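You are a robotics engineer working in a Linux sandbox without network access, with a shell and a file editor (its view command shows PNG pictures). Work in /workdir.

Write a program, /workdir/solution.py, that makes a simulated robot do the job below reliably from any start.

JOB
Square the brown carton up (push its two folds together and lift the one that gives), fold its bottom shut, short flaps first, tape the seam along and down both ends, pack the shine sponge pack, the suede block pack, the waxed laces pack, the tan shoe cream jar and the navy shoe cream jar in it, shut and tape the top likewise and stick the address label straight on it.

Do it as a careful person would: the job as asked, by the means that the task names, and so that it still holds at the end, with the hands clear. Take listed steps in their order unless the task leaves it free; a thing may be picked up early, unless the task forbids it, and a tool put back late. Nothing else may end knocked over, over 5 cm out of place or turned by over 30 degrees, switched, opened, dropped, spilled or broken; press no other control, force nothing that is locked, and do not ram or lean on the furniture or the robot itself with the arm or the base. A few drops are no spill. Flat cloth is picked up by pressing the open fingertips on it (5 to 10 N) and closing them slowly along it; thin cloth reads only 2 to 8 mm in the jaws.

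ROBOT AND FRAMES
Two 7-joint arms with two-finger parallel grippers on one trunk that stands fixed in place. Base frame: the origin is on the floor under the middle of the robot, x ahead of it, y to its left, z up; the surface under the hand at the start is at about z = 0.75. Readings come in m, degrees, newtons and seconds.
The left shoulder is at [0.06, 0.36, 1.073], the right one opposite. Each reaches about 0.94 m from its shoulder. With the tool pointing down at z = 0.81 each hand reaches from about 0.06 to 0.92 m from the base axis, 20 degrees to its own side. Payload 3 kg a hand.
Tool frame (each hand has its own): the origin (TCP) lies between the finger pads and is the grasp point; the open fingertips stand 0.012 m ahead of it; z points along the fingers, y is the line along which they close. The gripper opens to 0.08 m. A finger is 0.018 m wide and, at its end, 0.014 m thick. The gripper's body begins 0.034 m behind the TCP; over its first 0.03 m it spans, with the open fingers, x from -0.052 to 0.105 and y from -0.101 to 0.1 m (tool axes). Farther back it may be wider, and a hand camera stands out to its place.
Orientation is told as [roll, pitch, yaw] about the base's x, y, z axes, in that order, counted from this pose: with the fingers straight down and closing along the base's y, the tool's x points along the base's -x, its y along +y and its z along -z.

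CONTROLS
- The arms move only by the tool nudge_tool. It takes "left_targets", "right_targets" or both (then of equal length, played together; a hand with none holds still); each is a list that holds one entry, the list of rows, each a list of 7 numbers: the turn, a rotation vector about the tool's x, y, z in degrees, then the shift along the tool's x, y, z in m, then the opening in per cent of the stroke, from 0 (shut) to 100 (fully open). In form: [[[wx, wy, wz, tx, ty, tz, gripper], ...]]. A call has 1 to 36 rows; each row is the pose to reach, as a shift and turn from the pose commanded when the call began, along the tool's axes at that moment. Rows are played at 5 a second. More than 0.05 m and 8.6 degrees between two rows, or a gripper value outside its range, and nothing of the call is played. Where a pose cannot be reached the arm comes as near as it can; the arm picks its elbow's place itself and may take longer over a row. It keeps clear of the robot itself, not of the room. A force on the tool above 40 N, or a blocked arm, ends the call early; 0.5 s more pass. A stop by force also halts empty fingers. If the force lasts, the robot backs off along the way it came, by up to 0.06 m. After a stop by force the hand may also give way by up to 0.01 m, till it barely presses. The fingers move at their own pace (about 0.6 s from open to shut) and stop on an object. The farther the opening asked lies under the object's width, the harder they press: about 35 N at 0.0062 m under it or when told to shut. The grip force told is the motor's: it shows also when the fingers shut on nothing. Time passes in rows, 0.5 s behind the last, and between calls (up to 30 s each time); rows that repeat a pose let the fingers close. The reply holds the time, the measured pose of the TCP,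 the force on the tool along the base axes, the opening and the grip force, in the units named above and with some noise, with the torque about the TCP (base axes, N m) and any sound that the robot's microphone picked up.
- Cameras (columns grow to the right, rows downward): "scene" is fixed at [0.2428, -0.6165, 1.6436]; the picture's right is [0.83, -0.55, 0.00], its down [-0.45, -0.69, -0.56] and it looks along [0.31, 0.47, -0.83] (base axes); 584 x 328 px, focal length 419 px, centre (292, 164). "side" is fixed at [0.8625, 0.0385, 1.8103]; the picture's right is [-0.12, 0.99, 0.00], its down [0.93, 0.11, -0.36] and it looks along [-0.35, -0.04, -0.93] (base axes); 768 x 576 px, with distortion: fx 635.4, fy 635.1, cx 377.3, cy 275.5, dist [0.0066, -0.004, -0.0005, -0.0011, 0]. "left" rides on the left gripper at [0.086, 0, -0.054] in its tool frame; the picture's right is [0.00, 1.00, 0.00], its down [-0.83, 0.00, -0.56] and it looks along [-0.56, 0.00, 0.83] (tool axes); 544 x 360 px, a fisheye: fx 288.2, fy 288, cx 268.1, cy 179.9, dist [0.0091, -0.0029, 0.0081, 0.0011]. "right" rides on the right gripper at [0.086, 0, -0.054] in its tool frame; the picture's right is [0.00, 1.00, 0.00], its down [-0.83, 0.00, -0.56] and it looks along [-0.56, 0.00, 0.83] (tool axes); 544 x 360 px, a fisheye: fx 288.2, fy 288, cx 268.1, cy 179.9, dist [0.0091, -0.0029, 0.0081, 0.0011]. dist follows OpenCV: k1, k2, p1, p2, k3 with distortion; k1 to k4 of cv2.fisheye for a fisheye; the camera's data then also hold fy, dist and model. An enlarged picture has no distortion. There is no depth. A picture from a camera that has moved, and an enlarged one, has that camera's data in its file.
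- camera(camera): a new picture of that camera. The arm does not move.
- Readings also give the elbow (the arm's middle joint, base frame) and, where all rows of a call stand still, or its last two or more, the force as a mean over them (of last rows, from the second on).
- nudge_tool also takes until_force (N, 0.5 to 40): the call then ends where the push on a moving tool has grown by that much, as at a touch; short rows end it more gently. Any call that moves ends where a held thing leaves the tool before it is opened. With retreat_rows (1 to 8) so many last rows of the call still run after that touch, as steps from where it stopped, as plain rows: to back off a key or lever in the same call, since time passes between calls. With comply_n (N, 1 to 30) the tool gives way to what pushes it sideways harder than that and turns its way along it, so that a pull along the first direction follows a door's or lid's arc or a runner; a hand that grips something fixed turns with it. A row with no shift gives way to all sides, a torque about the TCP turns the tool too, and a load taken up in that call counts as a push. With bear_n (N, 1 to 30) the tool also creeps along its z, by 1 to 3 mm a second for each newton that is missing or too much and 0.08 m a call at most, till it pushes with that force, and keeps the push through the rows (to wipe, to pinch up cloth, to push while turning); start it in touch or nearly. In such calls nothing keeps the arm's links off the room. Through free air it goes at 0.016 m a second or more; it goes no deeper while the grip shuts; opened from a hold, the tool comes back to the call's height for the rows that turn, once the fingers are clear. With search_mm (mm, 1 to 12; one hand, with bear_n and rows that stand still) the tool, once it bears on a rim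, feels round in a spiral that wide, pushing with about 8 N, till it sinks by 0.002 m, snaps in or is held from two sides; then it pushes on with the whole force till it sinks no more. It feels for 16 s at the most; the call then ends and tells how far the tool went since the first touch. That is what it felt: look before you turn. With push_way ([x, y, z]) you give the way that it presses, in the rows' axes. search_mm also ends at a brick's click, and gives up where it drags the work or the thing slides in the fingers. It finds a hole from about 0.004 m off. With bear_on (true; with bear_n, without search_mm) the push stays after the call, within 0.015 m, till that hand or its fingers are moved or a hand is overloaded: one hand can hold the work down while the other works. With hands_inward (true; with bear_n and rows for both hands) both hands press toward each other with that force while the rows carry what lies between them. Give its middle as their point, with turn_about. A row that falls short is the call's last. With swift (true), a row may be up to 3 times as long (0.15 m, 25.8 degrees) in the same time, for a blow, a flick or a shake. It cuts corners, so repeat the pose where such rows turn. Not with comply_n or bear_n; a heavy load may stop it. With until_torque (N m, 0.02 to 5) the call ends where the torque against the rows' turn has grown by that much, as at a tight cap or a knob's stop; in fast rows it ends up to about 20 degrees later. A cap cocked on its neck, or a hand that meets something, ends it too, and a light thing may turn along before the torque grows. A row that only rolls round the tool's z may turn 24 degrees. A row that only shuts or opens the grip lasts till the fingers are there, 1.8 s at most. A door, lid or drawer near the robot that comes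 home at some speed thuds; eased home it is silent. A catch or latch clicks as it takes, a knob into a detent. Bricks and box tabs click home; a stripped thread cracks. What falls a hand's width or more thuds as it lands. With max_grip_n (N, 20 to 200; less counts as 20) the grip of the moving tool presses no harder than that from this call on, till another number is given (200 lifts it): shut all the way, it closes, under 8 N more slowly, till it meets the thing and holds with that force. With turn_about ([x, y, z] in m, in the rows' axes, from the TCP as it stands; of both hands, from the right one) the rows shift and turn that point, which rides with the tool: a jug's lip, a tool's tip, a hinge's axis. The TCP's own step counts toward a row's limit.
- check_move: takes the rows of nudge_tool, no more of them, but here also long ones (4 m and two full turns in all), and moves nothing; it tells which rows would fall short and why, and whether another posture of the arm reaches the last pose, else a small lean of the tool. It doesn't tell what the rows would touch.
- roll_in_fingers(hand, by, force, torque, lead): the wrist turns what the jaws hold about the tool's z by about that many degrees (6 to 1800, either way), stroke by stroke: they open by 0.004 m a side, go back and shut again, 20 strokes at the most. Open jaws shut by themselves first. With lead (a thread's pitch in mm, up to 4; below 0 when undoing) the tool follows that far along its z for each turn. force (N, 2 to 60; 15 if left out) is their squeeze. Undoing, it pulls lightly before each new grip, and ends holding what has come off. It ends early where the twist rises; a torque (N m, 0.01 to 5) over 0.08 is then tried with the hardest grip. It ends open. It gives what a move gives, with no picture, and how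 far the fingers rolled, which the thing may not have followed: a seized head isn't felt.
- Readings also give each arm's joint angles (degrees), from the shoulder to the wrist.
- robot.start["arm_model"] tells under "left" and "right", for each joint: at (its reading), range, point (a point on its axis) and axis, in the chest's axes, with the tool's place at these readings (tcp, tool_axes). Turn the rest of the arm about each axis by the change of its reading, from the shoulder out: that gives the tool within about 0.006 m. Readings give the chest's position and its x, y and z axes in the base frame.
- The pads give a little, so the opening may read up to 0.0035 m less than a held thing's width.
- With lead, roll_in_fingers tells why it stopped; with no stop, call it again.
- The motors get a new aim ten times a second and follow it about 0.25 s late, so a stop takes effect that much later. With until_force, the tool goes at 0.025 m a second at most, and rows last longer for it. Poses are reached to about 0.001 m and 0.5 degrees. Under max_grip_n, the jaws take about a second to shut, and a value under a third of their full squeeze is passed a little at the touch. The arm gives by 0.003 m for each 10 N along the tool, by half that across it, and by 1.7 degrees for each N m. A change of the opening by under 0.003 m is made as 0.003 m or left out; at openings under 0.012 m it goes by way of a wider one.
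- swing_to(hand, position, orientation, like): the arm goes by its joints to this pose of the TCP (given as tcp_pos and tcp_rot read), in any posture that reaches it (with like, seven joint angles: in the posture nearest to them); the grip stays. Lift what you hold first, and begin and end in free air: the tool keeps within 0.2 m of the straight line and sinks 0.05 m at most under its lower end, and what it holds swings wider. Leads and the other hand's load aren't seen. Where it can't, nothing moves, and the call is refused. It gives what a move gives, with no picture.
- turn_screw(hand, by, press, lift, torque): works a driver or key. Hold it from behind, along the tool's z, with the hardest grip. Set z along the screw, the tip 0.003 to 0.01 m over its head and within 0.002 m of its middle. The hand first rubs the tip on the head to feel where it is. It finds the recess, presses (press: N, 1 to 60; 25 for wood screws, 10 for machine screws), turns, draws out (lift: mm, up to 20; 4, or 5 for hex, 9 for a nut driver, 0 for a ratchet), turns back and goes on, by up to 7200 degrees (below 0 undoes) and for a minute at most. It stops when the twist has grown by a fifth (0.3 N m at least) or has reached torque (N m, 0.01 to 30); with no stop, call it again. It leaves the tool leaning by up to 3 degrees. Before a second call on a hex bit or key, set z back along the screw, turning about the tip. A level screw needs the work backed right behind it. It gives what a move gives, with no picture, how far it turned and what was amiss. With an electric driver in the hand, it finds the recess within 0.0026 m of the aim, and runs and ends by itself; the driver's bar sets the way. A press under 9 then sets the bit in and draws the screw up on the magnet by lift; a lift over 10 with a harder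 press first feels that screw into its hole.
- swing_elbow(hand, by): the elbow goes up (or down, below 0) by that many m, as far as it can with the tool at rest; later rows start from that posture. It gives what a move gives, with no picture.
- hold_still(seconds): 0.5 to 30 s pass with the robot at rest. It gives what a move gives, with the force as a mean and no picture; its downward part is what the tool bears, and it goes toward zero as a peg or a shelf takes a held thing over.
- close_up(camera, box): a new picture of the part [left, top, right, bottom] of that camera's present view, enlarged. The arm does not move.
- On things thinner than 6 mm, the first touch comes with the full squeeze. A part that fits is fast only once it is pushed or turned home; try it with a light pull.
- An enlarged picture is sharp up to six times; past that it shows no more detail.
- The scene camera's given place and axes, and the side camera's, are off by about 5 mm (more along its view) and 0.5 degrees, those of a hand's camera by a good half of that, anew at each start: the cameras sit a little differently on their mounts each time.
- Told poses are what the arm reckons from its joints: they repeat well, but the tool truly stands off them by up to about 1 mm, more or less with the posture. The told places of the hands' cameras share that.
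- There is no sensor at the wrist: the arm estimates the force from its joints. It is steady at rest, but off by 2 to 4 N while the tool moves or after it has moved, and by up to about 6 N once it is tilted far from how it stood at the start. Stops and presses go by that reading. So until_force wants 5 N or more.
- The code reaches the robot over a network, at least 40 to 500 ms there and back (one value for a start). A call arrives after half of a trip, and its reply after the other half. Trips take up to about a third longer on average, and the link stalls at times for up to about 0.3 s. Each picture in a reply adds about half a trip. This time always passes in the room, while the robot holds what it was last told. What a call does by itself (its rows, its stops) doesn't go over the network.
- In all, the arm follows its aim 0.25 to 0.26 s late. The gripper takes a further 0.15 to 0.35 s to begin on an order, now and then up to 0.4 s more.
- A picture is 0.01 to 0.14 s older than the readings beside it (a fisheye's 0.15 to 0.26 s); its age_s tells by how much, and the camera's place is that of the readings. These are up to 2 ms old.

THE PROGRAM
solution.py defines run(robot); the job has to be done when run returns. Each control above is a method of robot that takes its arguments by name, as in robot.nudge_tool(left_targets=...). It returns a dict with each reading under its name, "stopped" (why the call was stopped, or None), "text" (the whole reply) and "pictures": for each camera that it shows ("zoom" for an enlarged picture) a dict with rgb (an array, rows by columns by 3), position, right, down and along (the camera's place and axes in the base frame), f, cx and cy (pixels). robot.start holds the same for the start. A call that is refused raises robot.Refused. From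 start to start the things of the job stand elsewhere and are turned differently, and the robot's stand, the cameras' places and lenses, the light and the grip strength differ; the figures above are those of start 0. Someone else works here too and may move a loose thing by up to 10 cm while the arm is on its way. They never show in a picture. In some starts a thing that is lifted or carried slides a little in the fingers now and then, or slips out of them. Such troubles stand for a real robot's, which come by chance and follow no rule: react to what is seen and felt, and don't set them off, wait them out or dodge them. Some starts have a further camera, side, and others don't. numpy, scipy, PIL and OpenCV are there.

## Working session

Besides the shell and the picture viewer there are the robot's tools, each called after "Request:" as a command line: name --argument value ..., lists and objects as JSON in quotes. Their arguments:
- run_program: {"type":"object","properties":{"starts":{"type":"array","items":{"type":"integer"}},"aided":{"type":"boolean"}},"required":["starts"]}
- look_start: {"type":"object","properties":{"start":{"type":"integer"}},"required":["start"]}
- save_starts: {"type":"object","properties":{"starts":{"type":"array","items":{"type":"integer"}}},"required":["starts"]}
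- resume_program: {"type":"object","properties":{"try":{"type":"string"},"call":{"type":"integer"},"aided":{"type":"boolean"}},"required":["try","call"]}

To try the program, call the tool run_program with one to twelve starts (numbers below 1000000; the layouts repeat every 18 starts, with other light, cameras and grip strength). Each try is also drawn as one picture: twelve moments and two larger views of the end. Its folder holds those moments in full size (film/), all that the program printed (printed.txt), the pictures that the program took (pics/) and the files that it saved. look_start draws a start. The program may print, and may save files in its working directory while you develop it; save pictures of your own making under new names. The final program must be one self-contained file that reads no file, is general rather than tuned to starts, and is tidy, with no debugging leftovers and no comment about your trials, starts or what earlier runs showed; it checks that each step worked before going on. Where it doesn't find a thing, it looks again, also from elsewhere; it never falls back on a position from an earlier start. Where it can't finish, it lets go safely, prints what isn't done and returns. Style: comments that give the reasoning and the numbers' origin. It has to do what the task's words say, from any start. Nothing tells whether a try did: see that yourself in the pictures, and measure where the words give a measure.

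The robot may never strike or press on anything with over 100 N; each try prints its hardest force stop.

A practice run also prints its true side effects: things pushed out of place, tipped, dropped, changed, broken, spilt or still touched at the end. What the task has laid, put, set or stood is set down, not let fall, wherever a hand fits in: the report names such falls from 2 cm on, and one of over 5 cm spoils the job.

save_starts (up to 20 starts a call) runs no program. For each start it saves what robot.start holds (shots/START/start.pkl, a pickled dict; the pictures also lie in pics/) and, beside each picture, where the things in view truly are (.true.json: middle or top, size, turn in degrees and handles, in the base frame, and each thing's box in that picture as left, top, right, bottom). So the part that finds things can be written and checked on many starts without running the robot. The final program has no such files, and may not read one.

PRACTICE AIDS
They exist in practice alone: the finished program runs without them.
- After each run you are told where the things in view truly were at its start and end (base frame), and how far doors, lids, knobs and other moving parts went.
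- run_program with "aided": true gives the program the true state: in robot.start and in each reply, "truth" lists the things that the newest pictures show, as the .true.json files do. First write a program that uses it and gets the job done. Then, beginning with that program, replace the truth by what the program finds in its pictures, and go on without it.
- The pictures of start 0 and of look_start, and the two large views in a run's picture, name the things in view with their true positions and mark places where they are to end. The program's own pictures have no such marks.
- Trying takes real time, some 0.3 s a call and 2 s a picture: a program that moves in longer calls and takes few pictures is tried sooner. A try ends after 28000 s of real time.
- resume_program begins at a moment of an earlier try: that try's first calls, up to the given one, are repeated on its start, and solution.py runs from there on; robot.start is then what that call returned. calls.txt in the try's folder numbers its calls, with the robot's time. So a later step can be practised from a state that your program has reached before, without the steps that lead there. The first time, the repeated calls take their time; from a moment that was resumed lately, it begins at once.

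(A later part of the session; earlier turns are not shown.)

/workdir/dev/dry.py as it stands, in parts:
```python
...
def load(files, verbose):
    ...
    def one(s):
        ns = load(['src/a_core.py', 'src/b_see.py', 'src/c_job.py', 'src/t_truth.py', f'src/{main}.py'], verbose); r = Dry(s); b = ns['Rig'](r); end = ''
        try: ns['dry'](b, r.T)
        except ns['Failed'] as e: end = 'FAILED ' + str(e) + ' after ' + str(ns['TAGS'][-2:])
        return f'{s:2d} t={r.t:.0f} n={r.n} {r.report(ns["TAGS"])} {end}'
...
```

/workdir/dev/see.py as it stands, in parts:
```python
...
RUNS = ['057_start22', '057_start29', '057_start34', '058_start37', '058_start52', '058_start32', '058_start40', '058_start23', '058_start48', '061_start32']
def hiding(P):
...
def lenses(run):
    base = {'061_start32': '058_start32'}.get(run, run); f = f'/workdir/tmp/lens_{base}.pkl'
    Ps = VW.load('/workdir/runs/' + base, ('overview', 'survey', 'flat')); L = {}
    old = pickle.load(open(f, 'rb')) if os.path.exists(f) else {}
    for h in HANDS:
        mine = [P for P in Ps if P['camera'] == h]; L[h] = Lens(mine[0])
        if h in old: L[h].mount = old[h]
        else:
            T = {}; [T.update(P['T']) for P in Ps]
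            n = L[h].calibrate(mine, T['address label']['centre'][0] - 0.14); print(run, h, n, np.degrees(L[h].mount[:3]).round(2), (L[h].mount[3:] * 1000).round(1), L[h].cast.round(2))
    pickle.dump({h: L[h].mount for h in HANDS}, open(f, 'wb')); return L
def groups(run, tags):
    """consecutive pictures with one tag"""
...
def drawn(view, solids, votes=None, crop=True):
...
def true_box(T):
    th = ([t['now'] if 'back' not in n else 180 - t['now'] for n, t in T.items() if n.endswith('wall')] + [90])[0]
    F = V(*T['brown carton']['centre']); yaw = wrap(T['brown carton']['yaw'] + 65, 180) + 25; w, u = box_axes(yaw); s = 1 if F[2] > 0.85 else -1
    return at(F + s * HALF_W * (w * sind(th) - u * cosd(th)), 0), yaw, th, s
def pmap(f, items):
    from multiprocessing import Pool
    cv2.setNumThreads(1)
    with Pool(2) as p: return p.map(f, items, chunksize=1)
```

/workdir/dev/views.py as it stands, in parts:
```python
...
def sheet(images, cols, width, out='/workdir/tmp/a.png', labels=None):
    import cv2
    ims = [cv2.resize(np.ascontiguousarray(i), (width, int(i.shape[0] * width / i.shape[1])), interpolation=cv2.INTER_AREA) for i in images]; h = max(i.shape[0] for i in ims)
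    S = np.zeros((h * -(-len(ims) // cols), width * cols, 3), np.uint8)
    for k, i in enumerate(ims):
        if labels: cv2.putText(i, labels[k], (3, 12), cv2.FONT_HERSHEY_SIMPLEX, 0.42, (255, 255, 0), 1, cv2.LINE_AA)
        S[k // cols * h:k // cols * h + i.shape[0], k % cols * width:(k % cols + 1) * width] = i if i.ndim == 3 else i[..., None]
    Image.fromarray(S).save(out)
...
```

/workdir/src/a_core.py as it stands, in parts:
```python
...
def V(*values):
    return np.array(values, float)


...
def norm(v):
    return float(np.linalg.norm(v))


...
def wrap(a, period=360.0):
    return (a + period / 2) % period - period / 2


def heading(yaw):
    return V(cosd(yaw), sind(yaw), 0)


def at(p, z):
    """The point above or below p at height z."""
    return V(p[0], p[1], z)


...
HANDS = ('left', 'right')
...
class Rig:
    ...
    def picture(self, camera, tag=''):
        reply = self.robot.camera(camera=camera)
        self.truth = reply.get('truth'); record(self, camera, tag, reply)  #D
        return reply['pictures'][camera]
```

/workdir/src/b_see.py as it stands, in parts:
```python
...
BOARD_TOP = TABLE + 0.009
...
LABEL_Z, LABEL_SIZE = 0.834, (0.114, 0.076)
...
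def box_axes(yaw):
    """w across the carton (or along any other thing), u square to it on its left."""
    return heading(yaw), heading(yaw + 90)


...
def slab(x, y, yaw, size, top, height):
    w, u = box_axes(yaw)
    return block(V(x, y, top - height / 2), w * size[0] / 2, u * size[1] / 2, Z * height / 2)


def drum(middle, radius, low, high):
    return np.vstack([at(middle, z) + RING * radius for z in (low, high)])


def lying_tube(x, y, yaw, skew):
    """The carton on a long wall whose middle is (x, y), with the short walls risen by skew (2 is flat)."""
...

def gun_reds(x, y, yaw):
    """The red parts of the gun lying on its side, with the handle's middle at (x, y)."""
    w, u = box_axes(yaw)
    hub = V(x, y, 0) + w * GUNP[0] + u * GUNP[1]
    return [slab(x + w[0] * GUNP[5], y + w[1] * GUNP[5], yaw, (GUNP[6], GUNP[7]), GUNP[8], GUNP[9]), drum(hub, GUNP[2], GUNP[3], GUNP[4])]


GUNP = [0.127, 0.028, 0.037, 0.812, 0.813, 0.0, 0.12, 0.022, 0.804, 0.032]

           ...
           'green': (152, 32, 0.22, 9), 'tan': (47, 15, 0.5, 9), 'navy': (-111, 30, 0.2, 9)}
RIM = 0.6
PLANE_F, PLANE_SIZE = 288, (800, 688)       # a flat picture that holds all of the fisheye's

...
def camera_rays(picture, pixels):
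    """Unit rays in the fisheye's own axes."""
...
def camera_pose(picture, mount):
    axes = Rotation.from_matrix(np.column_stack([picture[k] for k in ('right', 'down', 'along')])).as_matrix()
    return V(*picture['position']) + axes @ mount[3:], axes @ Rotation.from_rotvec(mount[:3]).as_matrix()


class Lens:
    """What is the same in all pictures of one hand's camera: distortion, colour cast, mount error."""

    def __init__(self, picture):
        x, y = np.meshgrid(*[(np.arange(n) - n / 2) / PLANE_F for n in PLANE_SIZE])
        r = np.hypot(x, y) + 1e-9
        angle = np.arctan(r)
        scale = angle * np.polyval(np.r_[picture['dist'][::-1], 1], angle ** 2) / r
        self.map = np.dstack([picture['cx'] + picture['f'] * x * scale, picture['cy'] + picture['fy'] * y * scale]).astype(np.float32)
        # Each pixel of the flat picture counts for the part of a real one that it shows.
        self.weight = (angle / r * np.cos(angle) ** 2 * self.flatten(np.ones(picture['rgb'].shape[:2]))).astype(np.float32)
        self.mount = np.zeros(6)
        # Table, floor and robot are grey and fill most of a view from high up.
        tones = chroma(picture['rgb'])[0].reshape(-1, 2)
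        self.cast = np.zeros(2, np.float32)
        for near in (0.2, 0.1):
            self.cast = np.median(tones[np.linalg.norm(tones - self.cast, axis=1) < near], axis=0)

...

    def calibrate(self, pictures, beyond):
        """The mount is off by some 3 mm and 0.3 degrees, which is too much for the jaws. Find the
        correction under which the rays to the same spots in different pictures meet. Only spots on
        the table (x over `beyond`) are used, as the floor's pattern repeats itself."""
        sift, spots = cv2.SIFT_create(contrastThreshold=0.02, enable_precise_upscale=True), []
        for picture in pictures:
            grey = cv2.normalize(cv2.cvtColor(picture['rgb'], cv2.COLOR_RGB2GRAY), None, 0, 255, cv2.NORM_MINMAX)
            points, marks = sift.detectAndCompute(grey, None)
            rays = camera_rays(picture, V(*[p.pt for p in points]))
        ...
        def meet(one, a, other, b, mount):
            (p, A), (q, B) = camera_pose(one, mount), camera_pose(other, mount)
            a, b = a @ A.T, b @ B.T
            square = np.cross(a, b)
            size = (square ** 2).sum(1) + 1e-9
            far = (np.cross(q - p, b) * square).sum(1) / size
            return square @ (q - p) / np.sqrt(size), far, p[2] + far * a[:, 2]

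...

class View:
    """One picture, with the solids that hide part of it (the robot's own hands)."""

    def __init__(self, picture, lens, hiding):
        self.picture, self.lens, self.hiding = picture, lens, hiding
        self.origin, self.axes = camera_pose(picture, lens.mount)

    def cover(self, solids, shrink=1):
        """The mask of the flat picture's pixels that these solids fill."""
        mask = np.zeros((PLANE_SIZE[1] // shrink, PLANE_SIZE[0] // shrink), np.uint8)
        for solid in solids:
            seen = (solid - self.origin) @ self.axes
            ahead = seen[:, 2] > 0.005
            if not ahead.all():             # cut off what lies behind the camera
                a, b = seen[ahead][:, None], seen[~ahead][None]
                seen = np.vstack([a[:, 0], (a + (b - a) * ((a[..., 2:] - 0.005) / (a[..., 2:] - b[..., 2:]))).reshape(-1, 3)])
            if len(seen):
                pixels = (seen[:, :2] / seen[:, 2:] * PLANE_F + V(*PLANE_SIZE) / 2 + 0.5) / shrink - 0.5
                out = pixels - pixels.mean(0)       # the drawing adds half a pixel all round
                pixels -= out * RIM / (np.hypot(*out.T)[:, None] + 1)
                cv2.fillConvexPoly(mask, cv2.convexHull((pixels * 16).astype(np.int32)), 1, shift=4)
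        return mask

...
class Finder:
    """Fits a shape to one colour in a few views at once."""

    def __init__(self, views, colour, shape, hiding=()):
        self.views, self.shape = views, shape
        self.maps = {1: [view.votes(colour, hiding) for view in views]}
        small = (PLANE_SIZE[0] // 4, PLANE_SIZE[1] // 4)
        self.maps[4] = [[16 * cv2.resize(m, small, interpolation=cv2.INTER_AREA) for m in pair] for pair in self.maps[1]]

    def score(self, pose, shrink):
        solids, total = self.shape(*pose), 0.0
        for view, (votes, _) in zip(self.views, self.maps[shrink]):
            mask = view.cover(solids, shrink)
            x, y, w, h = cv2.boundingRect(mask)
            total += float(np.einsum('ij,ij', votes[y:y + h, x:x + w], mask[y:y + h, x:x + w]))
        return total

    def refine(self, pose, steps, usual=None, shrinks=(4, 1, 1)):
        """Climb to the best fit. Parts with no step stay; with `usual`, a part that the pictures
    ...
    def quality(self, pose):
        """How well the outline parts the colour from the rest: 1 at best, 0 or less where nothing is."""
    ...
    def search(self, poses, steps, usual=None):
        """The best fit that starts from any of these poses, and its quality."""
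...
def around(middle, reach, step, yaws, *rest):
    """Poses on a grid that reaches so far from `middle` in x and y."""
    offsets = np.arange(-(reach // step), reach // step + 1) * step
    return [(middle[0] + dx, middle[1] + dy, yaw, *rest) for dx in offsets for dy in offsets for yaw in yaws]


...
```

```bash
cd /workdir; cat > tmp/p4.py <<'E'
import sys; sys.path.insert(0, '/workdir/dev')
from see import *
import see
D = []
for r in RUNS[:-1]:
    for tag, vs, T in groups(r, ('survey', 'gun')):
        vs = [v for v in vs if v.picture['camera'] == 'right' and 'red tape gun' in v.picture['T']]
        if not vs: continue
        t = vs[-1].picture['T']['red tape gun']; D.append((Finder(vs, 'red', gun_reds), V(*t['handles'][0][:2], t['yaw']), tag, r))
print(len(D))
P = V(*GUNP)
def cost(g):
    see.GUNP[:] = g; return -sum(F.score(p, 1) for F, p, _, _ in D)
for it in range(3):
    S = np.vstack([P, P + np.eye(len(P)) * 0.004 / (it + 1)])
    P = optimize.minimize(cost, P, method='Nelder-Mead', options=dict(initial_simplex=S, maxfev=500)).x; print(P.round(4), cost(P))
    D2 = []
    for F, p, a, b in D:
        D2.append((F, np.r_[p[:2], F.refine(p, (0, 0, 1.0), None, (1,))[2]], a, b))
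    D = D2
see.GUNP[:] = P
E = np.array([F.refine(p + V(0.01, -0.01, 3), (0.008, 0.008, 3)) - p for F, p, _, _ in D]) * V(1000, 1000, 1)
for k in ('survey', 'gun'):
    e = E[[d[2] == k for d in D]]; print(k, len(e), e.mean(0).round(1), abs(e).max(0).round(1), np.round([F.quality(p) for F, p, t, _ in D if t == k], 2))
VW.sheet([cv2.resize(drawn(F.views[0], F.shape(*p), F.maps[1][0]), (300, 300)) for F, p, _, _ in D[:12]], 6, 260)
E
python3 tmp/p4.py
```

```text
27
[0.1299 0.027  0.0359 0.8113 0.8113 0.0064 0.1281 0.0195 0.801  0.0283] -211048.74340820312
[0.1299 0.027  0.0359 0.8113 0.8113 0.0064 0.1281 0.0195 0.801  0.0283] -211796.1092529297
[0.1298 0.027  0.0359 0.8113 0.8113 0.0064 0.1281 0.0195 0.801  0.0283] -211805.3563232422
survey 9 [ 0.1  0.1 -0. ] [2.3 1.7 0.6] [0.79 0.77 0.71 0.75 0.73 0.77 0.78 0.78 0.78]
gun 18 [-0.4 -0.2  0.1] [3.7 1.3 0.5] [0.75 0.73 0.76 0.77 0.75 0.77 0.74 0.76 0.72 0.73 0.76 0.65 0.75 0.75
 0.77 0.75 0.68 0.73]
```

View /workdir/tmp/a.png

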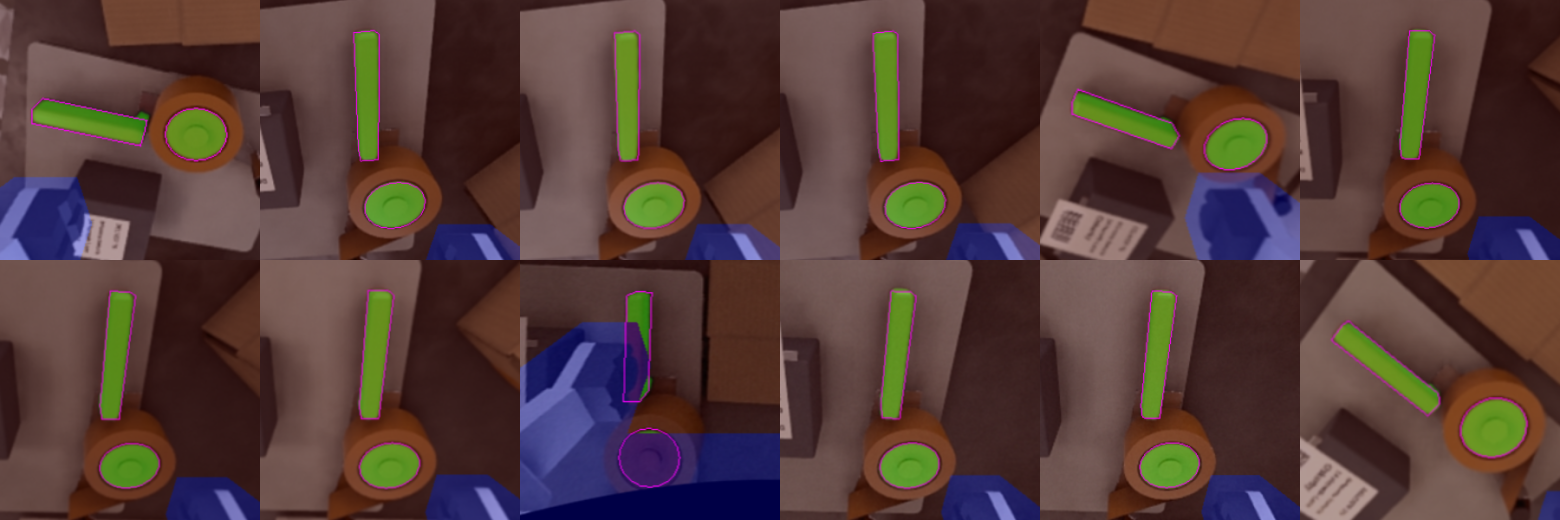

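```bash
cd /workdir; python3 - <<'E'
import re
s=open('src/b_see.py').read()
a=s.index('def gun_reds'); b=s.index('# ----', a)
s=s[:a]+'''def gun_reds(x, y, yaw):
    """The red handle and hub of the gun lying on its side, with the handle's middle at (x, y)."""
    w, u = box_axes(yaw)
    handle, hub = V(x, y, 0) + w * 0.006, V(x, y, 0) + w * 0.13 + u * 0.027
    return [slab(*handle[:2], yaw, (0.128, 0.02), 0.801, 0.028), drum(hub, 0.036, 0.811, 0.812)]


'''+s[b:]
s=s.replace("RIM = 0.6\n","").replace("out * RIM /","out * 0.6 /")
open('src/b_see.py','w').write(s)
E
cat > tmp/p5.py <<'E'
import sys; sys.path.insert(0, '/workdir/dev')
from see import *
G = {'shine sponge pack': ('red', (0.1, 0.048), 0.036), 'suede block pack': ('yellow', (0.07, 0.04), 0.026), 'waxed laces pack': ('green', (0.09, 0.03), 0.022), 'tan shoe cream jar': ('tan', None, 0.04), 'navy shoe cream jar': ('navy', None, 0.04)}
def shape(n):
    col, size, h = G[n]
    return (lambda x, y, yaw: [slab(x, y, yaw, size, BOARD_TOP + h, h)]) if size else (lambda x, y, yaw: [drum(V(x, y, 0), 0.0245, BOARD_TOP, BOARD_TOP + h)])
def one(r):
    out = []; rng = np.random.default_rng(1); k = {'item': 0, 'p hover': 0}
    for tag, vs, T in groups(r, ('survey', 'item', 'p hover', 'label', 'l hover')):
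        if tag in k: names = [list(G)[k[tag]]]; k[tag] += 1
        elif tag == 'survey': names = list(G) if vs[0].picture['camera'] == 'left' else []
        else: names = []
        for n in names:
            t = time.time(); mine = [v for v in vs if v.picture['camera'] == 'left']; F = Finder(mine, G[n][0], shape(n)); c = V(*T[n]['centre']); yaw = T[n]['yaw']
            p, q = F.search(around(c[:2] + rng.uniform(-0.07, 0.07, 2), 0.12, 0.015, (0, 45, 90, 135) if G[n][1] else (0,)), (0.007, 0.007, 12 * bool(G[n][1])))
            out.append((tag, n, r, np.r_[(p[:2] - c[:2]) * 1000, wrap(p[2] - yaw, 180) * bool(G[n][1])], q, time.time() - t, cv2.resize(drawn(mine[-1], F.shape(*p), F.maps[1][-1]), (200, 200))))
        if tag in ('survey', 'label', 'l hover') and vs[-1].picture['camera'] == 'right':
            n = 'address label'; t = time.time(); mine = [v for v in vs if v.picture['camera'] == 'right']; F = Finder(mine, 'white', lambda x, y, yaw: [slab(x, y, yaw, LABEL_SIZE, LABEL_Z, 0)]); c = V(*T[n]['centre']); yaw = T[n]['yaw'] + 90
            p, q = F.search(around(c[:2] + rng.uniform(-0.07, 0.07, 2), 0.12, 0.02, (-20, 0, 20)), (0.007, 0.007, 6))
            out.append((tag, n, r, np.r_[(p[:2] - c[:2]) * 1000, wrap(p[2] - yaw, 180)], q, time.time() - t, cv2.resize(drawn(mine[-1], F.shape(*p), F.maps[1][-1]), (200, 200))))
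    return out
R = sum(pmap(one, RUNS), []); ims = []
for key in sorted({o[:2] for o in R}, key=lambda k: k[::-1]):
    S = [o for o in R if o[:2] == key]; E = np.array([o[3] for o in S]); Q = [o[4] for o in S]
    print(key, len(S), 'mean', E.mean(0).round(1), 'max', abs(E).max(0).round(1), 'q', round(min(Q), 2), round(max(Q), 2), 't', round(np.mean([o[5] for o in S]), 1))
    ims += [S[int(np.argmax(abs(E).sum(1)))][6], S[int(np.argmin(Q))][6]]
VW.sheet(ims, 6, 190)
E
python3 tmp/p5.py
```

```text
('l hover', 'address label') 3 mean [-0.4 -0.6  0. ] max [1.4 2.3 0.4] q 0.73 0.75 t 0.1
('label', 'address label') 3 mean [-0.5 -0.4 -0.1] max [1.6 1.  0.5] q 0.74 0.75 t 0.1
('survey', 'address label') 9 mean [14.4 -6.  -0.3] max [133.1  59.8   1.4] q 0.18 0.76 t 0.2
('item', 'navy shoe cream jar') 3 mean [5.5 0.3 0. ] max [9.4 0.6 0. ] q 0.37 0.39 t 0.0
('p hover', 'navy shoe cream jar') 3 mean [ 0.  -5.4  0. ] max [ 0.9 11.   0. ] q 0.35 0.37 t 0.0
('survey', 'navy shoe cream jar') 9 mean [0.5 0.3 0. ] max [1.5 1.1 0. ] q 0.51 0.62 t 0.2
('item', 'shine sponge pack') 4 mean [ 1.1  0.7 -0.1] max [5.4 1.3 0.7] q 0.65 0.75 t 0.1
('p hover', 'shine sponge pack') 4 mean [-0.1  0.7  0.2] max [1.4 1.9 0.4] q 0.28 0.76 t 0.1
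('survey', 'shine sponge pack') 9 mean [1.  0.1 0. ] max [3.6 1.2 0.5] q 0.6 0.78 t 0.3
('item', 'suede block pack') 4 mean [ 1.2  0.9 -0.1] max [4.7 1.8 0.5] q 0.7 0.74 t 0.1
('p hover', 'suede block pack') 4 mean [1.7 0.  0. ] max [4.3 1.1 0.1] q 0.39 0.75 t 0.1
('survey', 'suede block pack') 9 mean [1.4 0.7 0.2] max [3.  3.3 0.6] q 0.61 0.75 t 0.3
('item', 'tan shoe cream jar') 3 mean [7.8 1.  0. ] max [8.7 1.9 0. ] q 0.3 0.41 t 0.0
('p hover', 'tan shoe cream jar') 3 mean [-0.2 -6.   0. ] max [1. 8. 0.] q 0.23 0.45 t 0.0
('survey', 'tan shoe cream jar') 9 mean [0.5 1.4 0. ] max [1.4 4.  0. ] q 0.44 0.52 t 0.2
('item', 'waxed laces pack') 4 mean [0.8 0.5 0.2] max [3.6 1.7 0.6] q 0.66 0.73 t 0.1
('p hover', 'waxed laces pack') 4 mean [-0.3 -0.   0.3] max [1.6 1.2 0.5] q 0.51 0.75 t 0.1
('survey', 'waxed laces pack') 9 mean [ 0.3 -0.7  0.2] max [1.4 2.4 0.8] q 0.57 0.75 t 0.3
```

View /workdir/tmp/a.png

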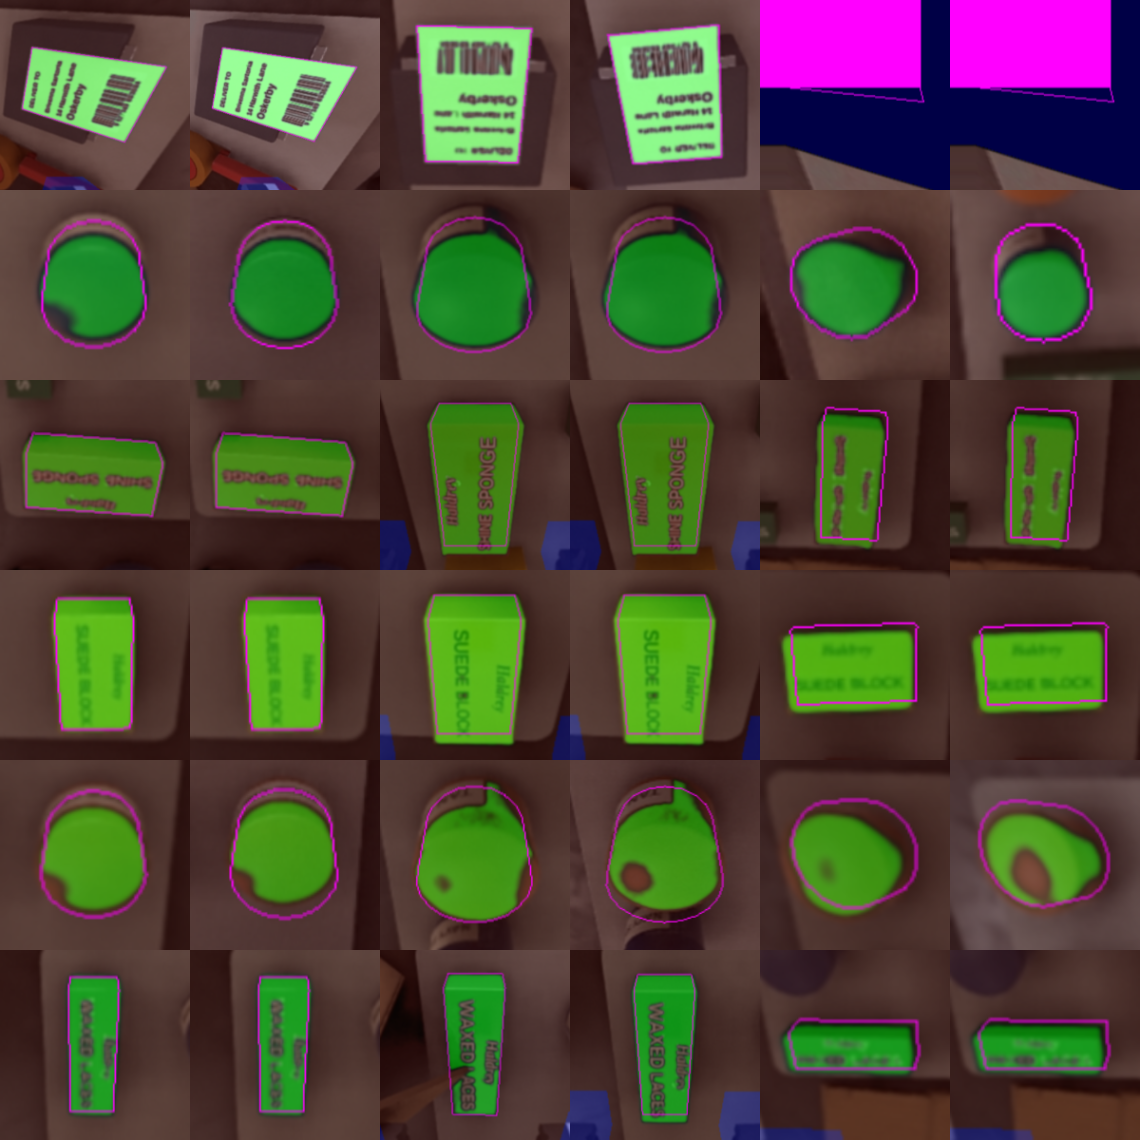

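```bash
cd /workdir; cat > tmp/p6.py <<'E'
import sys; sys.path.insert(0, '/workdir/dev')
from see import *
G = {'shine sponge pack': ('red', (0.1, 0.048), 0.036), 'suede block pack': ('yellow', (0.07, 0.04), 0.026), 'waxed laces pack': ('green', (0.09, 0.03), 0.022)}
def one(r):
    L = lenses(r); out = []
    for h in HANDS:
        terms = []; k = {'item': 0, 'p hover': 0}
        for rr in [r] + ['061_start32'] * (r == '058_start32'):
          for tag, vs, T in groups(rr, ('survey', 'item', 'p hover', 'label', 'l hover', 'gun', 'gs hover', 'g hover')):
            vs = [v for v in vs if v.picture['camera'] == h]
            if not vs: continue
            if h == 'left':
                names = list(G) if tag == 'survey' else list(G)[k[tag]:k[tag] + 1]
                if tag in k: k[tag] += 1
                for n in names: terms.append((Finder(vs, G[n][0], lambda x, y, yaw, n=n: [slab(x, y, yaw, G[n][1], BOARD_TOP + G[n][2], G[n][2])]), V(*T[n]['centre'][:2], T[n]['yaw'])))
            else:
                if tag in ('survey', 'label', 'l hover', 'gun'): n = 'address label'; terms.append((Finder(vs, 'white', lambda x, y, yaw: [slab(x, y, yaw, LABEL_SIZE, LABEL_Z, 0)]), V(*T[n]['centre'][:2], T[n]['yaw'] + 90)))
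                if tag in ('survey', 'gun', 'gs hover', 'g hover'): n = 'red tape gun'; terms.append((Finder(vs, 'red', gun_reds), V(*T[n]['handles'][0][:2], T[n]['yaw'])))
        def cost(m):
            for F, p in terms:
                for v in F.views: v.origin, v.axes = camera_pose(v.picture, m)
            return -sum(F.score(p, 1) for F, p in terms)
        m = L[h].mount.copy(); c0 = cost(m)
        for s in (0.004, 0.002): m = optimize.minimize(cost, m, method='Nelder-Mead', options=dict(initial_simplex=np.vstack([m, m + np.eye(6) * s]), maxfev=500)).x
        Ps = [P for P in VW.load('/workdir/runs/' + r, ('overview', 'survey', 'flat')) if P['camera'] == h]; T = {}; [T.update(P['T']) for P in VW.load('/workdir/runs/' + r, ('overview', 'survey', 'flat'))]
        n = Lens(Ps[0]).calibrate(Ps, T['address label']['centre'][0] - 0.14)
        f = lambda m: f'{np.degrees(m[:3]).round(2)} {(m[3:] * 1000).round(1)}'
        out.append((r, h, m)); print(r, h, n, 'sift', f(L[h].mount), 'truth', f(m), round(cost(m) / c0, 3), flush=True)
    return out
pickle.dump(sum(pmap(one, RUNS[:-1]), []), open('/workdir/tmp/true_mounts.pkl', 'wb'))
E
python3 tmp/p6.py | sort
```

```text
057_start22 left 450 sift [ 0.12 -0.13 -0.21] [ 1.5 -4.1  1.5] truth [ 0.14 -0.1  -0.15] [ 1.1 -3.9  0.8] 1.003
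057_start22 right 446 sift [-0.03  0.28 -0.14] [-0.6  0.   5.2] truth [ 0.02  0.52 -0.1 ] [-2.   1.5  2.8] 1.027
057_start29 left 452 sift [-0.15  0.14  0.32] [-0.5  2.  -2.1] truth [0.02 0.23 0.26] [-1.6  1.9 -1.8] 1.02
057_start29 right 516 sift [-0.17  0.13 -0.08] [1.7 1.1 0.4] truth [-0.18  0.72 -0.17] [-1.4  1.1  1.9] 1.022
057_start34 left 314 sift [-0.33 -0.03 -0.12] [ 1.5 -0.1 -4.2] truth [-0.24 -0.11 -0.19] [ 2.   0.6 -4.5] 1.003
057_start34 right 298 sift [-0.01 -0.03 -0.1 ] [ 4.   0.6 -5.5] truth [-0.13 -0.08  0.23] [ 4.3 -0.5 -2.6] 1.026
058_start23 left 1109 sift [-0.22 -0.25  0.1 ] [-0.5 -2.1  3.4] truth [-0.24 -0.26  0.25] [-0.3 -2.   3. ] 1.003
058_start23 right 997 sift [-0.02  0.01 -0.07] [ 2.7 -0.5  2.2] truth [-0.37  0.51 -0.12] [ 0.1 -3.   1.7] 1.023
058_start32 left 1047 sift [-0.07  0.19 -0.23] [ -0.8   3.5 -14.9] truth [ 0.14 -0.26  0.06] [ 0.9 -0.1 -5.6] 1.157
058_start32 right 1031 sift [ 0.32 -0.22  0.43] [-1.7  2.3  2.4] truth [0.22 0.11 0.63] [-3.3  0.5  3.6] 1.019
058_start37 left 904 sift [ 0.16 -0.09 -0.18] [-1.6 -1.  -8.6] truth [ 0.27 -0.09 -0.16] [-2.4 -1.1 -7. ] 1.013
058_start37 right 887 sift [ 0.1   0.2  -0.19] [-0.6  1.3 -1.1] truth [ 0.34  0.36 -0.48] [-2.3  2.3 -2.3] 1.02
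058_start40 left 788 sift [-0.15 -0.22  0.24] [ 1.2  2.2 -3.2] truth [-0.06 -0.14  0.22] [ 0.9  2.1 -4.2] 1.008
058_start40 right 863 sift [ 0.06  0.04 -0.01] [4.7 3.4 2.9] truth [-0.5   0.18 -0.3 ] [3.4 0.5 1.4] 1.026
058_start48 left 997 sift [-0.21 -0.03 -0.35] [ 1.6  0.3 -1.9] truth [-0.   -0.05 -0.38] [ 1.2 -0.3  0.2] 1.029
058_start48 right 869 sift [-0.05  0.03 -0.28] [-1.1  1.5  0.4] truth [-0.21 -0.26 -0.56] [0.1 1.4 0.5] 1.008
058_start52 left 537 sift [ 0.19 -0.19  0.03] [ 2.1  0.9 -2.5] truth [ 0.28 -0.21  0.1 ] [ 2.7 -0.2 -1. ] 1.024
058_start52 right 541 sift [-0.29 -0.27 -0.37] [ 0.6  2.4 -1.7] truth [-0.16 -0.26 -0.28] [ 0.6  4.9 -5. ] 1.034
```

```bash
cd /workdir; cat > tmp/p7.py <<'E'
import sys; sys.path.insert(0, '/workdir/dev')
from see import *
import json
TM = {(r, h): m for r, h, m in pickle.load(open('/workdir/tmp/true_mounts.pkl', 'rb'))}
def one(r):
    G = groups(r, ('survey',)); T = G[-1][2]; vs = sum([g[1] for g in G], [])
    st = int(r.split('start')[1]) % 18; T0 = {}
    for c in ('scene', 'left', 'right', 'side'):
        f = f'/workdir/shots/{st}/pics/000_{c}.true.json'
        if os.path.exists(f): T0.update({t['name']: t for t in json.load(open(f))['things']})
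    T = dict(T0, **T)
    L = T['address label']; yaw = L['yaw'] + 90; f, e = heading(yaw), heading(yaw + 90); gb = V(*L['centre']) + 0.0752 * f + 0.0719 * e
    O = T['order board']; out = []
    for h, c, yaw, size in (('right', gb, yaw, V(0.36, 0.28)), ('left', V(*O['centre']), O['yaw'] + 90, V(0.225, 0.23))):
        mine = [v for v in vs if v.picture['camera'] == h]
        F = Finder(mine, 'board', lambda x, y, yaw, k: [slab(x, y, yaw, size * k, BOARD_TOP, 0.001)])
        p = F.refine((*c[:2], yaw, 1), (0.004, 0.004, 1, 0.02)); d = np.mean([norm(v.origin - c) for v in mine])
        I = T['brown carton inside']; fy = I['yaw'] + 90; fc = V(*I['top']) + heading(fy) * 0.0445
        def flat(x, y, yaw, k):
            s = lying_tube(x, y, yaw, 2)[0]; m = s.mean(0); return [m + (s - m) * k]
        F2 = Finder(mine, 'card', flat); p2 = F2.refine((*fc[:2], fy, 1), (0.004, 0.004, 1, 0.02))
        out.append((r, h, 1000 * (TM[r, h][5] - mine[0].lens.mount[5]), 1000 * (p[3] - 1) * d, 1000 * (p2[3] - 1) * d))
    return out
for o in sorted(sum(pmap(one, RUNS[:-1]), []), key=lambda o: o[1]): print(o[0], o[1], np.round(o[2:], 1))
E
python3 tmp/p7.py
```

```text
057_start22 left [-0.7  0.9 -1.5]
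057_start29 left [0.3 2.9 0.6]
057_start34 left [-0.3  3.2 -6.5]
058_start37 left [ 1.6  1.  -0.7]
058_start52 left [ 1.4  1.9 -1.4]
058_start32 left [ 9.4 10.5  5.9]
058_start40 left [-1.  -0.7 -4.3]
058_start23 left [-0.4  0.  -3.7]
058_start48 left [2.1 3.3 1. ]
057_start22 right [-2.5 -2.5 -1.2]
057_start29 right [1.5 1.4 3.6]
057_start34 right [3.  0.6 0.6]
058_start37 right [-1.3 -0.1  1.2]
058_start52 right [-3.3 -3.7 -3.3]
058_start32 right [1.2 0.4 1.5]
058_start40 right [-1.5 -2.5 -1.3]
058_start23 right [-0.5 -1.8 -0.5]
058_start48 right [ 0.  -0.2  2.7]
```

```bash
cd /workdir; python3 - <<'E'
s=open('src/b_see.py').read()
a=s.index('    def calibrate(self'); b=s.index('class View:')
s=s[:a]+'''    def match(self, pictures, beyond):
        """Pair up spots that show in two pictures. Only those on the table (x over `beyond`) are
        used, as the floor's pattern repeats itself."""
        sift, spots = cv2.SIFT_create(contrastThreshold=0.02, enable_precise_upscale=True), []
        for picture in pictures:
            grey = cv2.normalize(cv2.cvtColor(picture['rgb'], cv2.COLOR_RGB2GRAY), None, 0, 255, cv2.NORM_MINMAX)
            points, marks = sift.detectAndCompute(grey, None)
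            rays = camera_rays(picture, V(*[p.pt for p in points]))
            origin, axes = camera_pose(picture, self.mount)
            x = origin[0] + (rays @ axes[0]) * (BOARD_TOP - origin[2]) / (rays @ axes[2])
            keep = (x > beyond) & (V(*[p.size for p in points]) < 12)
            spots.append((picture, rays[keep], marks[keep]))
        for (one, a, marks_a), (other, b, marks_b) in itertools.combinations(spots, 2):
            if min(len(a), len(b)) < 3 or norm(V(*one['position']) - other['position']) < 0.05:
                continue
            best = [m for m, n in cv2.BFMatcher().knnMatch(marks_a, marks_b, k=2) if m.distance < 0.85 * n.distance]
            a, b = a[[m.queryIdx for m in best]], b[[m.trainIdx for m in best]]
            gap, far, z = rays_meet(one, a, other, b, self.mount)
            keep = (abs(gap) < 0.015) & (far > 0.15) & (abs(z - 0.84) < 0.11)
            self.pairs.append((one, a[keep], other, b[keep]))

    def calibrate(self, depth):
        """The mount is off by some 3 mm and 0.3 degrees, which is too much for the jaws. Find the
        correction under which the rays to the paired spots meet. They tell little of the error
        along the view, so that one is given."""
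        def misses(rest, spread):
            gaps = [np.divide(*rays_meet(*pair, np.r_[rest, depth])[:2]) / spread for pair in self.pairs]
            return np.concatenate(gaps + [rest[:3] / 0.005, rest[3:] / 0.003])

        for spread in (0.006, 0.0015):      # radians: the mount's error first, then half a pixel
            found = optimize.least_squares(misses, self.mount[:5], loss='cauchy', x_scale=0.003, args=(spread,))
            self.mount = np.r_[found.x, depth]


'''+s[b:]
s=s.replace('''class Lens:''','''def rays_meet(one, a, other, b, mount):
    """For rays a of one picture and b of another: by how much they miss, how far off and how high."""
    (p, A), (q, B) = camera_pose(one, mount), camera_pose(other, mount)
    a, b = a @ A.T, b @ B.T
    square = np.cross(a, b)
    size = (square ** 2).sum(1) + 1e-9
    far = (np.cross(q - p, b) * square).sum(1) / size
    return square @ (q - p) / np.sqrt(size), far, p[2] + far * a[:, 2]


class Lens:''')
s=s.replace("        self.mount = np.zeros(6)\n","        self.mount, self.pairs = np.zeros(6), []\n")
s=s.replace('''        self.origin, self.axes = camera_pose(picture, lens.mount)
''','''        self.place()

    def place(self):
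        self.origin, self.axes = camera_pose(self.picture, self.lens.mount)
''')
s=s.replace('''    """Fits a shape to one colour in a few views at once."""

    def __init__(self, views, colour, shape, hiding=()):
        self.views, self.shape = views, shape''','''    """Fits a shape to one colour in a few views at once. A thing that has the colour only in part
    is fitted with a second shape as well, the least and the most of it."""

    def __init__(self, views, colour, shape, most=None, hiding=()):
        self.views, self.shape, self.most = views, shape, most''')
s=s.replace('''        solids, total = self.shape(*pose), 0.0
        for view, (votes, _) in zip(self.views, self.maps[shrink]):
            mask = view.cover(solids, shrink)
            x, y, w, h = cv2.boundingRect(mask)
            total += float(np.einsum('ij,ij', votes[y:y + h, x:x + w], mask[y:y + h, x:x + w]))
        return total''','''        total = 0.0
        for solids in [shape(*pose) for shape in (self.shape, self.most) if shape]:
            for view, (votes, _) in zip(self.views, self.maps[shrink]):
                mask = view.cover(solids, shrink)
                x, y, w, h = cv2.boundingRect(mask)
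                total += float(np.einsum('ij,ij', votes[y:y + h, x:x + w], mask[y:y + h, x:x + w]))
        return total''')
open('src/b_see.py','w').write(s)
s=open('dev/see.py').read()
a=s.index("            n = L[h].calibrate("); b=s.index("    pickle.dump({h")
s=s[:a]+'''            l = L[h]; l.match(mine, T['address label']['centre'][0] - 0.14); l.calibrate(0.0)
            vs = [View(P, l, hiding(P)) for P in mine if P['tag'] == 'survey']
            if h == 'left': c, size = V(*T['waxed laces pack']['centre']) + V(0.05, 0.08, 0), V(0.225, 0.23)
            else: c, size = V(*T['address label']['centre']) + V(0.075, 0.07, 0), V(0.36, 0.28)
            F = Finder(vs, 'board', lambda x, y, yaw, k: [slab(x, y, yaw, size * k, BOARD_TOP, 0.001)])
            p, q = F.search(around(c, 0.08, 0.016, (-12, -6, 0, 6, 12), 1), (0.008, 0.008, 3, 0.02))
            l.calibrate((p[3] - 1) * np.mean([norm(v.origin - at(p, BOARD_TOP)) for v in vs])); print(run, h, round(q, 2), np.degrees(l.mount[:3]).round(2), (l.mount[3:] * 1000).round(1))
'''+s[b:]
open('dev/see.py','w').write(s)
E
rm tmp/lens_*.pkl; python3 - <<'E' | sort
import sys; sys.path.insert(0, '/workdir/dev')
from see import *
def one(r): lenses(r)
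pmap(one, RUNS[:-1])
E
sed -i "s/\[drum(V(x, y, 0), 0.0245, BOARD_TOP, BOARD_TOP + h)\])/[drum(V(x, y, 0), 0.0245, BOARD_TOP + h - 0.012, BOARD_TOP + h)])/; s/F = Finder(mine, G\[n\]\[0\], shape(n));/F = Finder(mine, G[n][0], shape(n), None if G[n][1] else lambda x, y, yaw: [drum(V(x, y, 0), 0.0245, BOARD_TOP, BOARD_TOP + 0.04)]);/" tmp/p5.py; python3 tmp/p5.py; python3 tmp/p2.py 2>/dev/null
```

```text
('l hover', 'address label') 3 mean [-0.6 -0.8  0. ] max [0.8 2.  0.2] q 0.74 0.75 t 0.1
('label', 'address label') 3 mean [-0.4 -0.4  0.1] max [1.1 0.8 0.5] q 0.75 0.76 t 0.1
('survey', 'address label') 9 mean [10.2 -1.1 -1.4] max [92.7 12.4 12. ] q 0.32 0.76 t 0.2
('item', 'navy shoe cream jar') 3 mean [-1.5 -0.4  0. ] max [3.  0.4 0. ] q 0.61 0.73 t 0.1
('p hover', 'navy shoe cream jar') 3 mean [-0.4  1.2  0. ] max [1.1 2.4 0. ] q 0.48 0.64 t 0.1
('survey', 'navy shoe cream jar') 9 mean [ 0.2 -0.   0. ] max [1.6 0.6 0. ] q 0.63 0.75 t 0.2
('item', 'shine sponge pack') 4 mean [-0.8  0.1  0. ] max [1.7 0.4 0.8] q 0.71 0.74 t 0.1
('p hover', 'shine sponge pack') 4 mean [0.3 0.  0.3] max [1.3 1.4 0.7] q 0.69 0.75 t 0.1
('survey', 'shine sponge pack') 9 mean [0.  0.1 0. ] max [1.1 1.4 0.5] q 0.74 0.78 t 0.3
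('item', 'suede block pack') 4 mean [-0.5  0.6  0.5] max [2.3 1.5 0.7] q 0.71 0.73 t 0.1
('p hover', 'suede block pack') 4 mean [ 0.6 -0.5  0.1] max [1.5 1.5 0.5] q 0.71 0.74 t 0.1
('survey', 'suede block pack') 9 mean [0.4 0.2 0.2] max [1.9 1.5 1.2] q 0.74 0.76 t 0.3
('item', 'tan shoe cream jar') 3 mean [-1.6  0.6  0. ] max [3.1 1.7 0. ] q 0.62 0.69 t 0.1
('p hover', 'tan shoe cream jar') 3 mean [-0.2  1.8  0. ] max [0.5 3.2 0. ] q 0.44 0.52 t 0.1
('survey', 'tan shoe cream jar') 9 mean [ 0.2 -0.2  0. ] max [1.5 0.6 0. ] q 0.59 0.74 t 0.2
('item', 'waxed laces pack') 4 mean [-0.6  0.1  0.3] max [2.  1.3 0.9] q 0.69 0.73 t 0.1
('p hover', 'waxed laces pack') 4 mean [-0.7 -0.5  0.3] max [1.5 1.3 0.7] q 0.62 0.74 t 0.1
('survey', 'waxed laces pack') 9 mean [-0.  -0.3  0.2] max [1.4 1.1 0.8] q 0.72 0.77 t 0.3
flat     n2 mean [ 0.2  0.4 -0.4  0. ] max [1.2 0.4 0.4 0. ] q 0.73 0.74 t 0.1
open     n9 mean [ 0.9 -0.1  0.5  1. ] max [2.8 0.8 0.8 1.4] q 0.7 0.74 t 0.1
stood    n9 mean [-1.7  0.9 -0.3  0.4  2.7 -1.   2.7  0.2] max [2.9 3.4 0.7 0.9 5.2 2.2 3.9 1.5] q 0.67 0.75 t 0.4
squared  n9 mean [-0.5 -0.7 -0.3  0.5  1.8  0.5  0.8  1.2] max [2.8 1.3 0.7 1.2 2.3 1.6 1.8 2.2] q 0.66 0.72 t 0.4
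short    n8 mean [-0.1 -0.8 -0.  -0.   1.5  0.3 -2.  -2.7] max [2.5 1.5 0.4 0.5 2.1 1.4 3.5 4.6] q 0.67 0.71 t 0.4
tape0    n8 mean [-0.1 -0.4 -0.2  0.6  1.5 -0.3 -0.7 -1.5] max [2.8 1.9 0.9 1.1 3.4 2.8 2.3 3.7] q 0.7 0.74 t 0.4
tape1    n8 mean [-0.1  0.  -0.2  0.7 -2.4 -4.   0.7  0.7] max [1.4 1.6 0.7 1.1 6.  5.5 2.1 2.1] q 0.66 0.7 t 0.4
turned   n8 mean [-1.1  0.2  0.1  0.7  0.1 -1.3 -0.9 -0.9] max [2.8 2.1 0.5 1.1 0.7 3.2 2.  2. ] q 0.68 0.74 t 0.4
flipped  n9 mean [-1.1 -2.   0.2  0.7  2.6 -1.2  1.2  1.2] max [3.5 3.2 0.8 1.1 4.8 2.8 3.  2.2] q 0.66 0.76 t 0.4
splayed  n4 mean [ 3.3 -1.3  0.4  0.7 -0.3  1.4  1.4  0.3] max [4.4 2.4 0.9 1.1 0.9 1.8 3.  2.1] q 0.64 0.72 t 0.4
packed   n3 mean [ 3.9 -1.1  0.2  0.7 -0.9  1.8  1.7  0.6] max [4.9 1.6 0.7 1.1 1.4 2.  2.3 2. ] q 0.64 0.73 t 0.4
yawed    n4 mean [ 2.5 -2.  -0.1  0.7  0.5  0.8  1.   0.4] max [3.4 2.6 0.6 1.1 1.1 1.4 1.7 1.1] q 0.66 0.71 t 0.4
short2   n3 mean [ 3.4 -1.1  0.1  0.7 -1.1  1.7 -3.1 -3.9] max [4.3 2.7 0.4 1.1 2.5 2.5 6.2 5.8] q 0.66 0.7 t 0.4
top0     n3 mean [ 2.7 -2.5 -0.2  0.7  1.1  0.1 -1.3 -3.6] max [4.7 3.3 0.8 1.1 2.  1.1 1.4 5.8] q 0.69 0.71 t 0.4
top1     n3 mean [ 2.8 -2.2  0.2  0.7 -3.2 -1.9  0.3 -1.6] max [4.1 3.  0.8 1.1 3.7 3.  0.6 4.1] q 0.63 0.67 t 0.4
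laid     n3 mean [ 2.2 -2.   0.   0.7 -3.5 -1.9 -0.3 -0.4] max [3.3 2.5 0.4 1.1 4.2 2.7 1.3 1.2] q 0.63 0.64 t 0.4
end      n3 mean [ 2.4 -2.3 -0.   0.7 -3.  -1.5 -0.2 -2.4] max [3.4 3.  0.7 1.1 3.8 2.9 1.6 3.5] q 0.63 0.64 t 0.3
```

```bash
cd /workdir; cat > tmp/p8.py <<'E'
import sys; sys.path.insert(0, '/workdir/dev')
from see import *
from functools import partial
U, F_ = LID_UPTURNED, LID_FILLED
ST = {'stood': (U, (0, 0, 0, 0), 0), 'squared': (U, (0, 0, 0, 0), 0), 'short': (U, (0, 0, 88, 88), 1), 'tape0': (U, (52, 52, 88, 88), 1), 'tape1': (U, (90, 90, 90, 90), 1), 'turned': (U, (90,) * 4, 1),
      'flipped': (F_, (0, 0, 0, 0), 1), 'splayed': (F_, (-45, 0, 0, 0), 1), 'packed': (F_, (-45, 0, 0, 0), 1), 'yawed': (F_, (-45, 0, 0, 0), 1), 'short2': (F_, (-45, 0, 88, 88), 1), 'top0': (F_, (52, 52, 88, 88), 1), 'top1': (F_, (90,) * 4, 1), 'laid': (F_, (90,) * 4, 1), 'end': (F_, (90,) * 4, 1)}
HV = tuple('hover ' + k for k in 'slide open stand square short long tape turn flip splay'.split())
def one(r):
    out = []; rng = np.random.default_rng(1)
    for tag, vs, T in groups(r, tuple(ST) + ('flat', 'slid', 'open') + HV):
        if tag in ST:
            lid, flaps, _ = ST[tag]; c, yaw, th, s = true_box(T); shape = partial(standing_tube, lid); F = Finder(vs, 'card', shape); sk = 55 if tag == 'stood' else 90
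            p = F.refine((*c[:2], yaw, th, *flaps), (0.004, 0.004, 2, 3 * (tag in ('stood', 'squared')), 8, 8, 8, 8), V(np.nan, np.nan, np.nan, sk, *flaps))
        elif tag not in HV:
            I = T['brown carton inside']; yaw = I['yaw'] + 90; shape = lying_tube; F = Finder(vs, 'card', shape)
            p, q = F.search(around(V(*I['top']) + heading(yaw) * 0.0445, 0.12, 0.04, (-20, 0, 20), 46 if tag == 'open' else 2), (0.02, 0.02, 6, 6 * (tag == 'open')))
        else:
            F = Finder(vs, 'card', shape); steps = np.r_[0.008, 0.008, 3, np.zeros(len(p) - 3)]; res = []
            for k in range(4):
                prior = p.copy()
                if k: prior[:2] += heading(rng.uniform(0, 360))[:2] * (0, 0.015, 0.03, 0.08)[k]
                b = F.refine(prior, steps, None, (4, 4))
                res += [norm((b - prior)[:2]) * 1000, (F.score(b, 4) - F.score(prior, 4)) / 1000]
            out.append((tag, r, np.r_[res, F.quality(p)], [cv2.resize(drawn(v, shape(*p), m, False), (300, 258), interpolation=cv2.INTER_AREA) for v, m in zip(vs, F.maps[1])]))
    return out
R = sum(pmap(one, RUNS[3:]), []); ims = []; np.set_printoptions(suppress=True, linewidth=200)
for tag in HV:
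    S = [o for o in R if o[0] == tag]; E = np.array([o[2] for o in S]); print(f'{tag:13s}', len(S), 'still max', E[:, :2].max(0).round(1), 'moved min', E[:, 2:8].min(0).round(1), 'q', E[:, 8].min().round(2), E[:, 8].max().round(2))
    ims += (S[int(np.argmax(E[:, 0]))][3] * 2)[:2]
VW.sheet(ims, 4, 330)
E
python3 tmp/p8.py
```

```text
hover slide   7 still max [4.5 2.5] moved min [11.8  9.3 29.  22.7 76.7 73.1] q 0.18 0.52
hover open    6 still max [3.2 0.9] moved min [12.5  5.3 29.7 22.  77.7 40.8] q 0.3 0.38
hover stand   6 still max [55.1  3.7] moved min [17.9  2.2 16.   1.7 31.9  0.2] q -0.02 0.5
hover square  7 still max [3.2 1.6] moved min [10.7  4.5 28.8 18.5 78.6 54. ] q 0.37 0.56
hover short   7 still max [3.2 1.1] moved min [14.9  6.3 27.3  9.6 77.4 36. ] q 0.45 0.62
hover long    6 still max [2.1 0.3] moved min [15.2  6.8 28.7 12.6 79.6 35.7] q 0.55 0.67
hover tape    6 still max [2.8 1. ] moved min [12.   4.8 28.  12.2 78.6 28.6] q 0.34 0.56
hover turn    5 still max [4.1 0.1] moved min [12.4  7.1 29.1 16.1 79.5 44.7] q 0.63 0.7
hover flip    5 still max [3.2 0.6] moved min [13.4  6.8 27.3 10.9 79.6 63.9] q 0.58 0.64
hover splay   6 still max [2.4 0.6] moved min [14.2  2.3 27.6  6.2 78.1 23. ] q 0.5 0.53
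```

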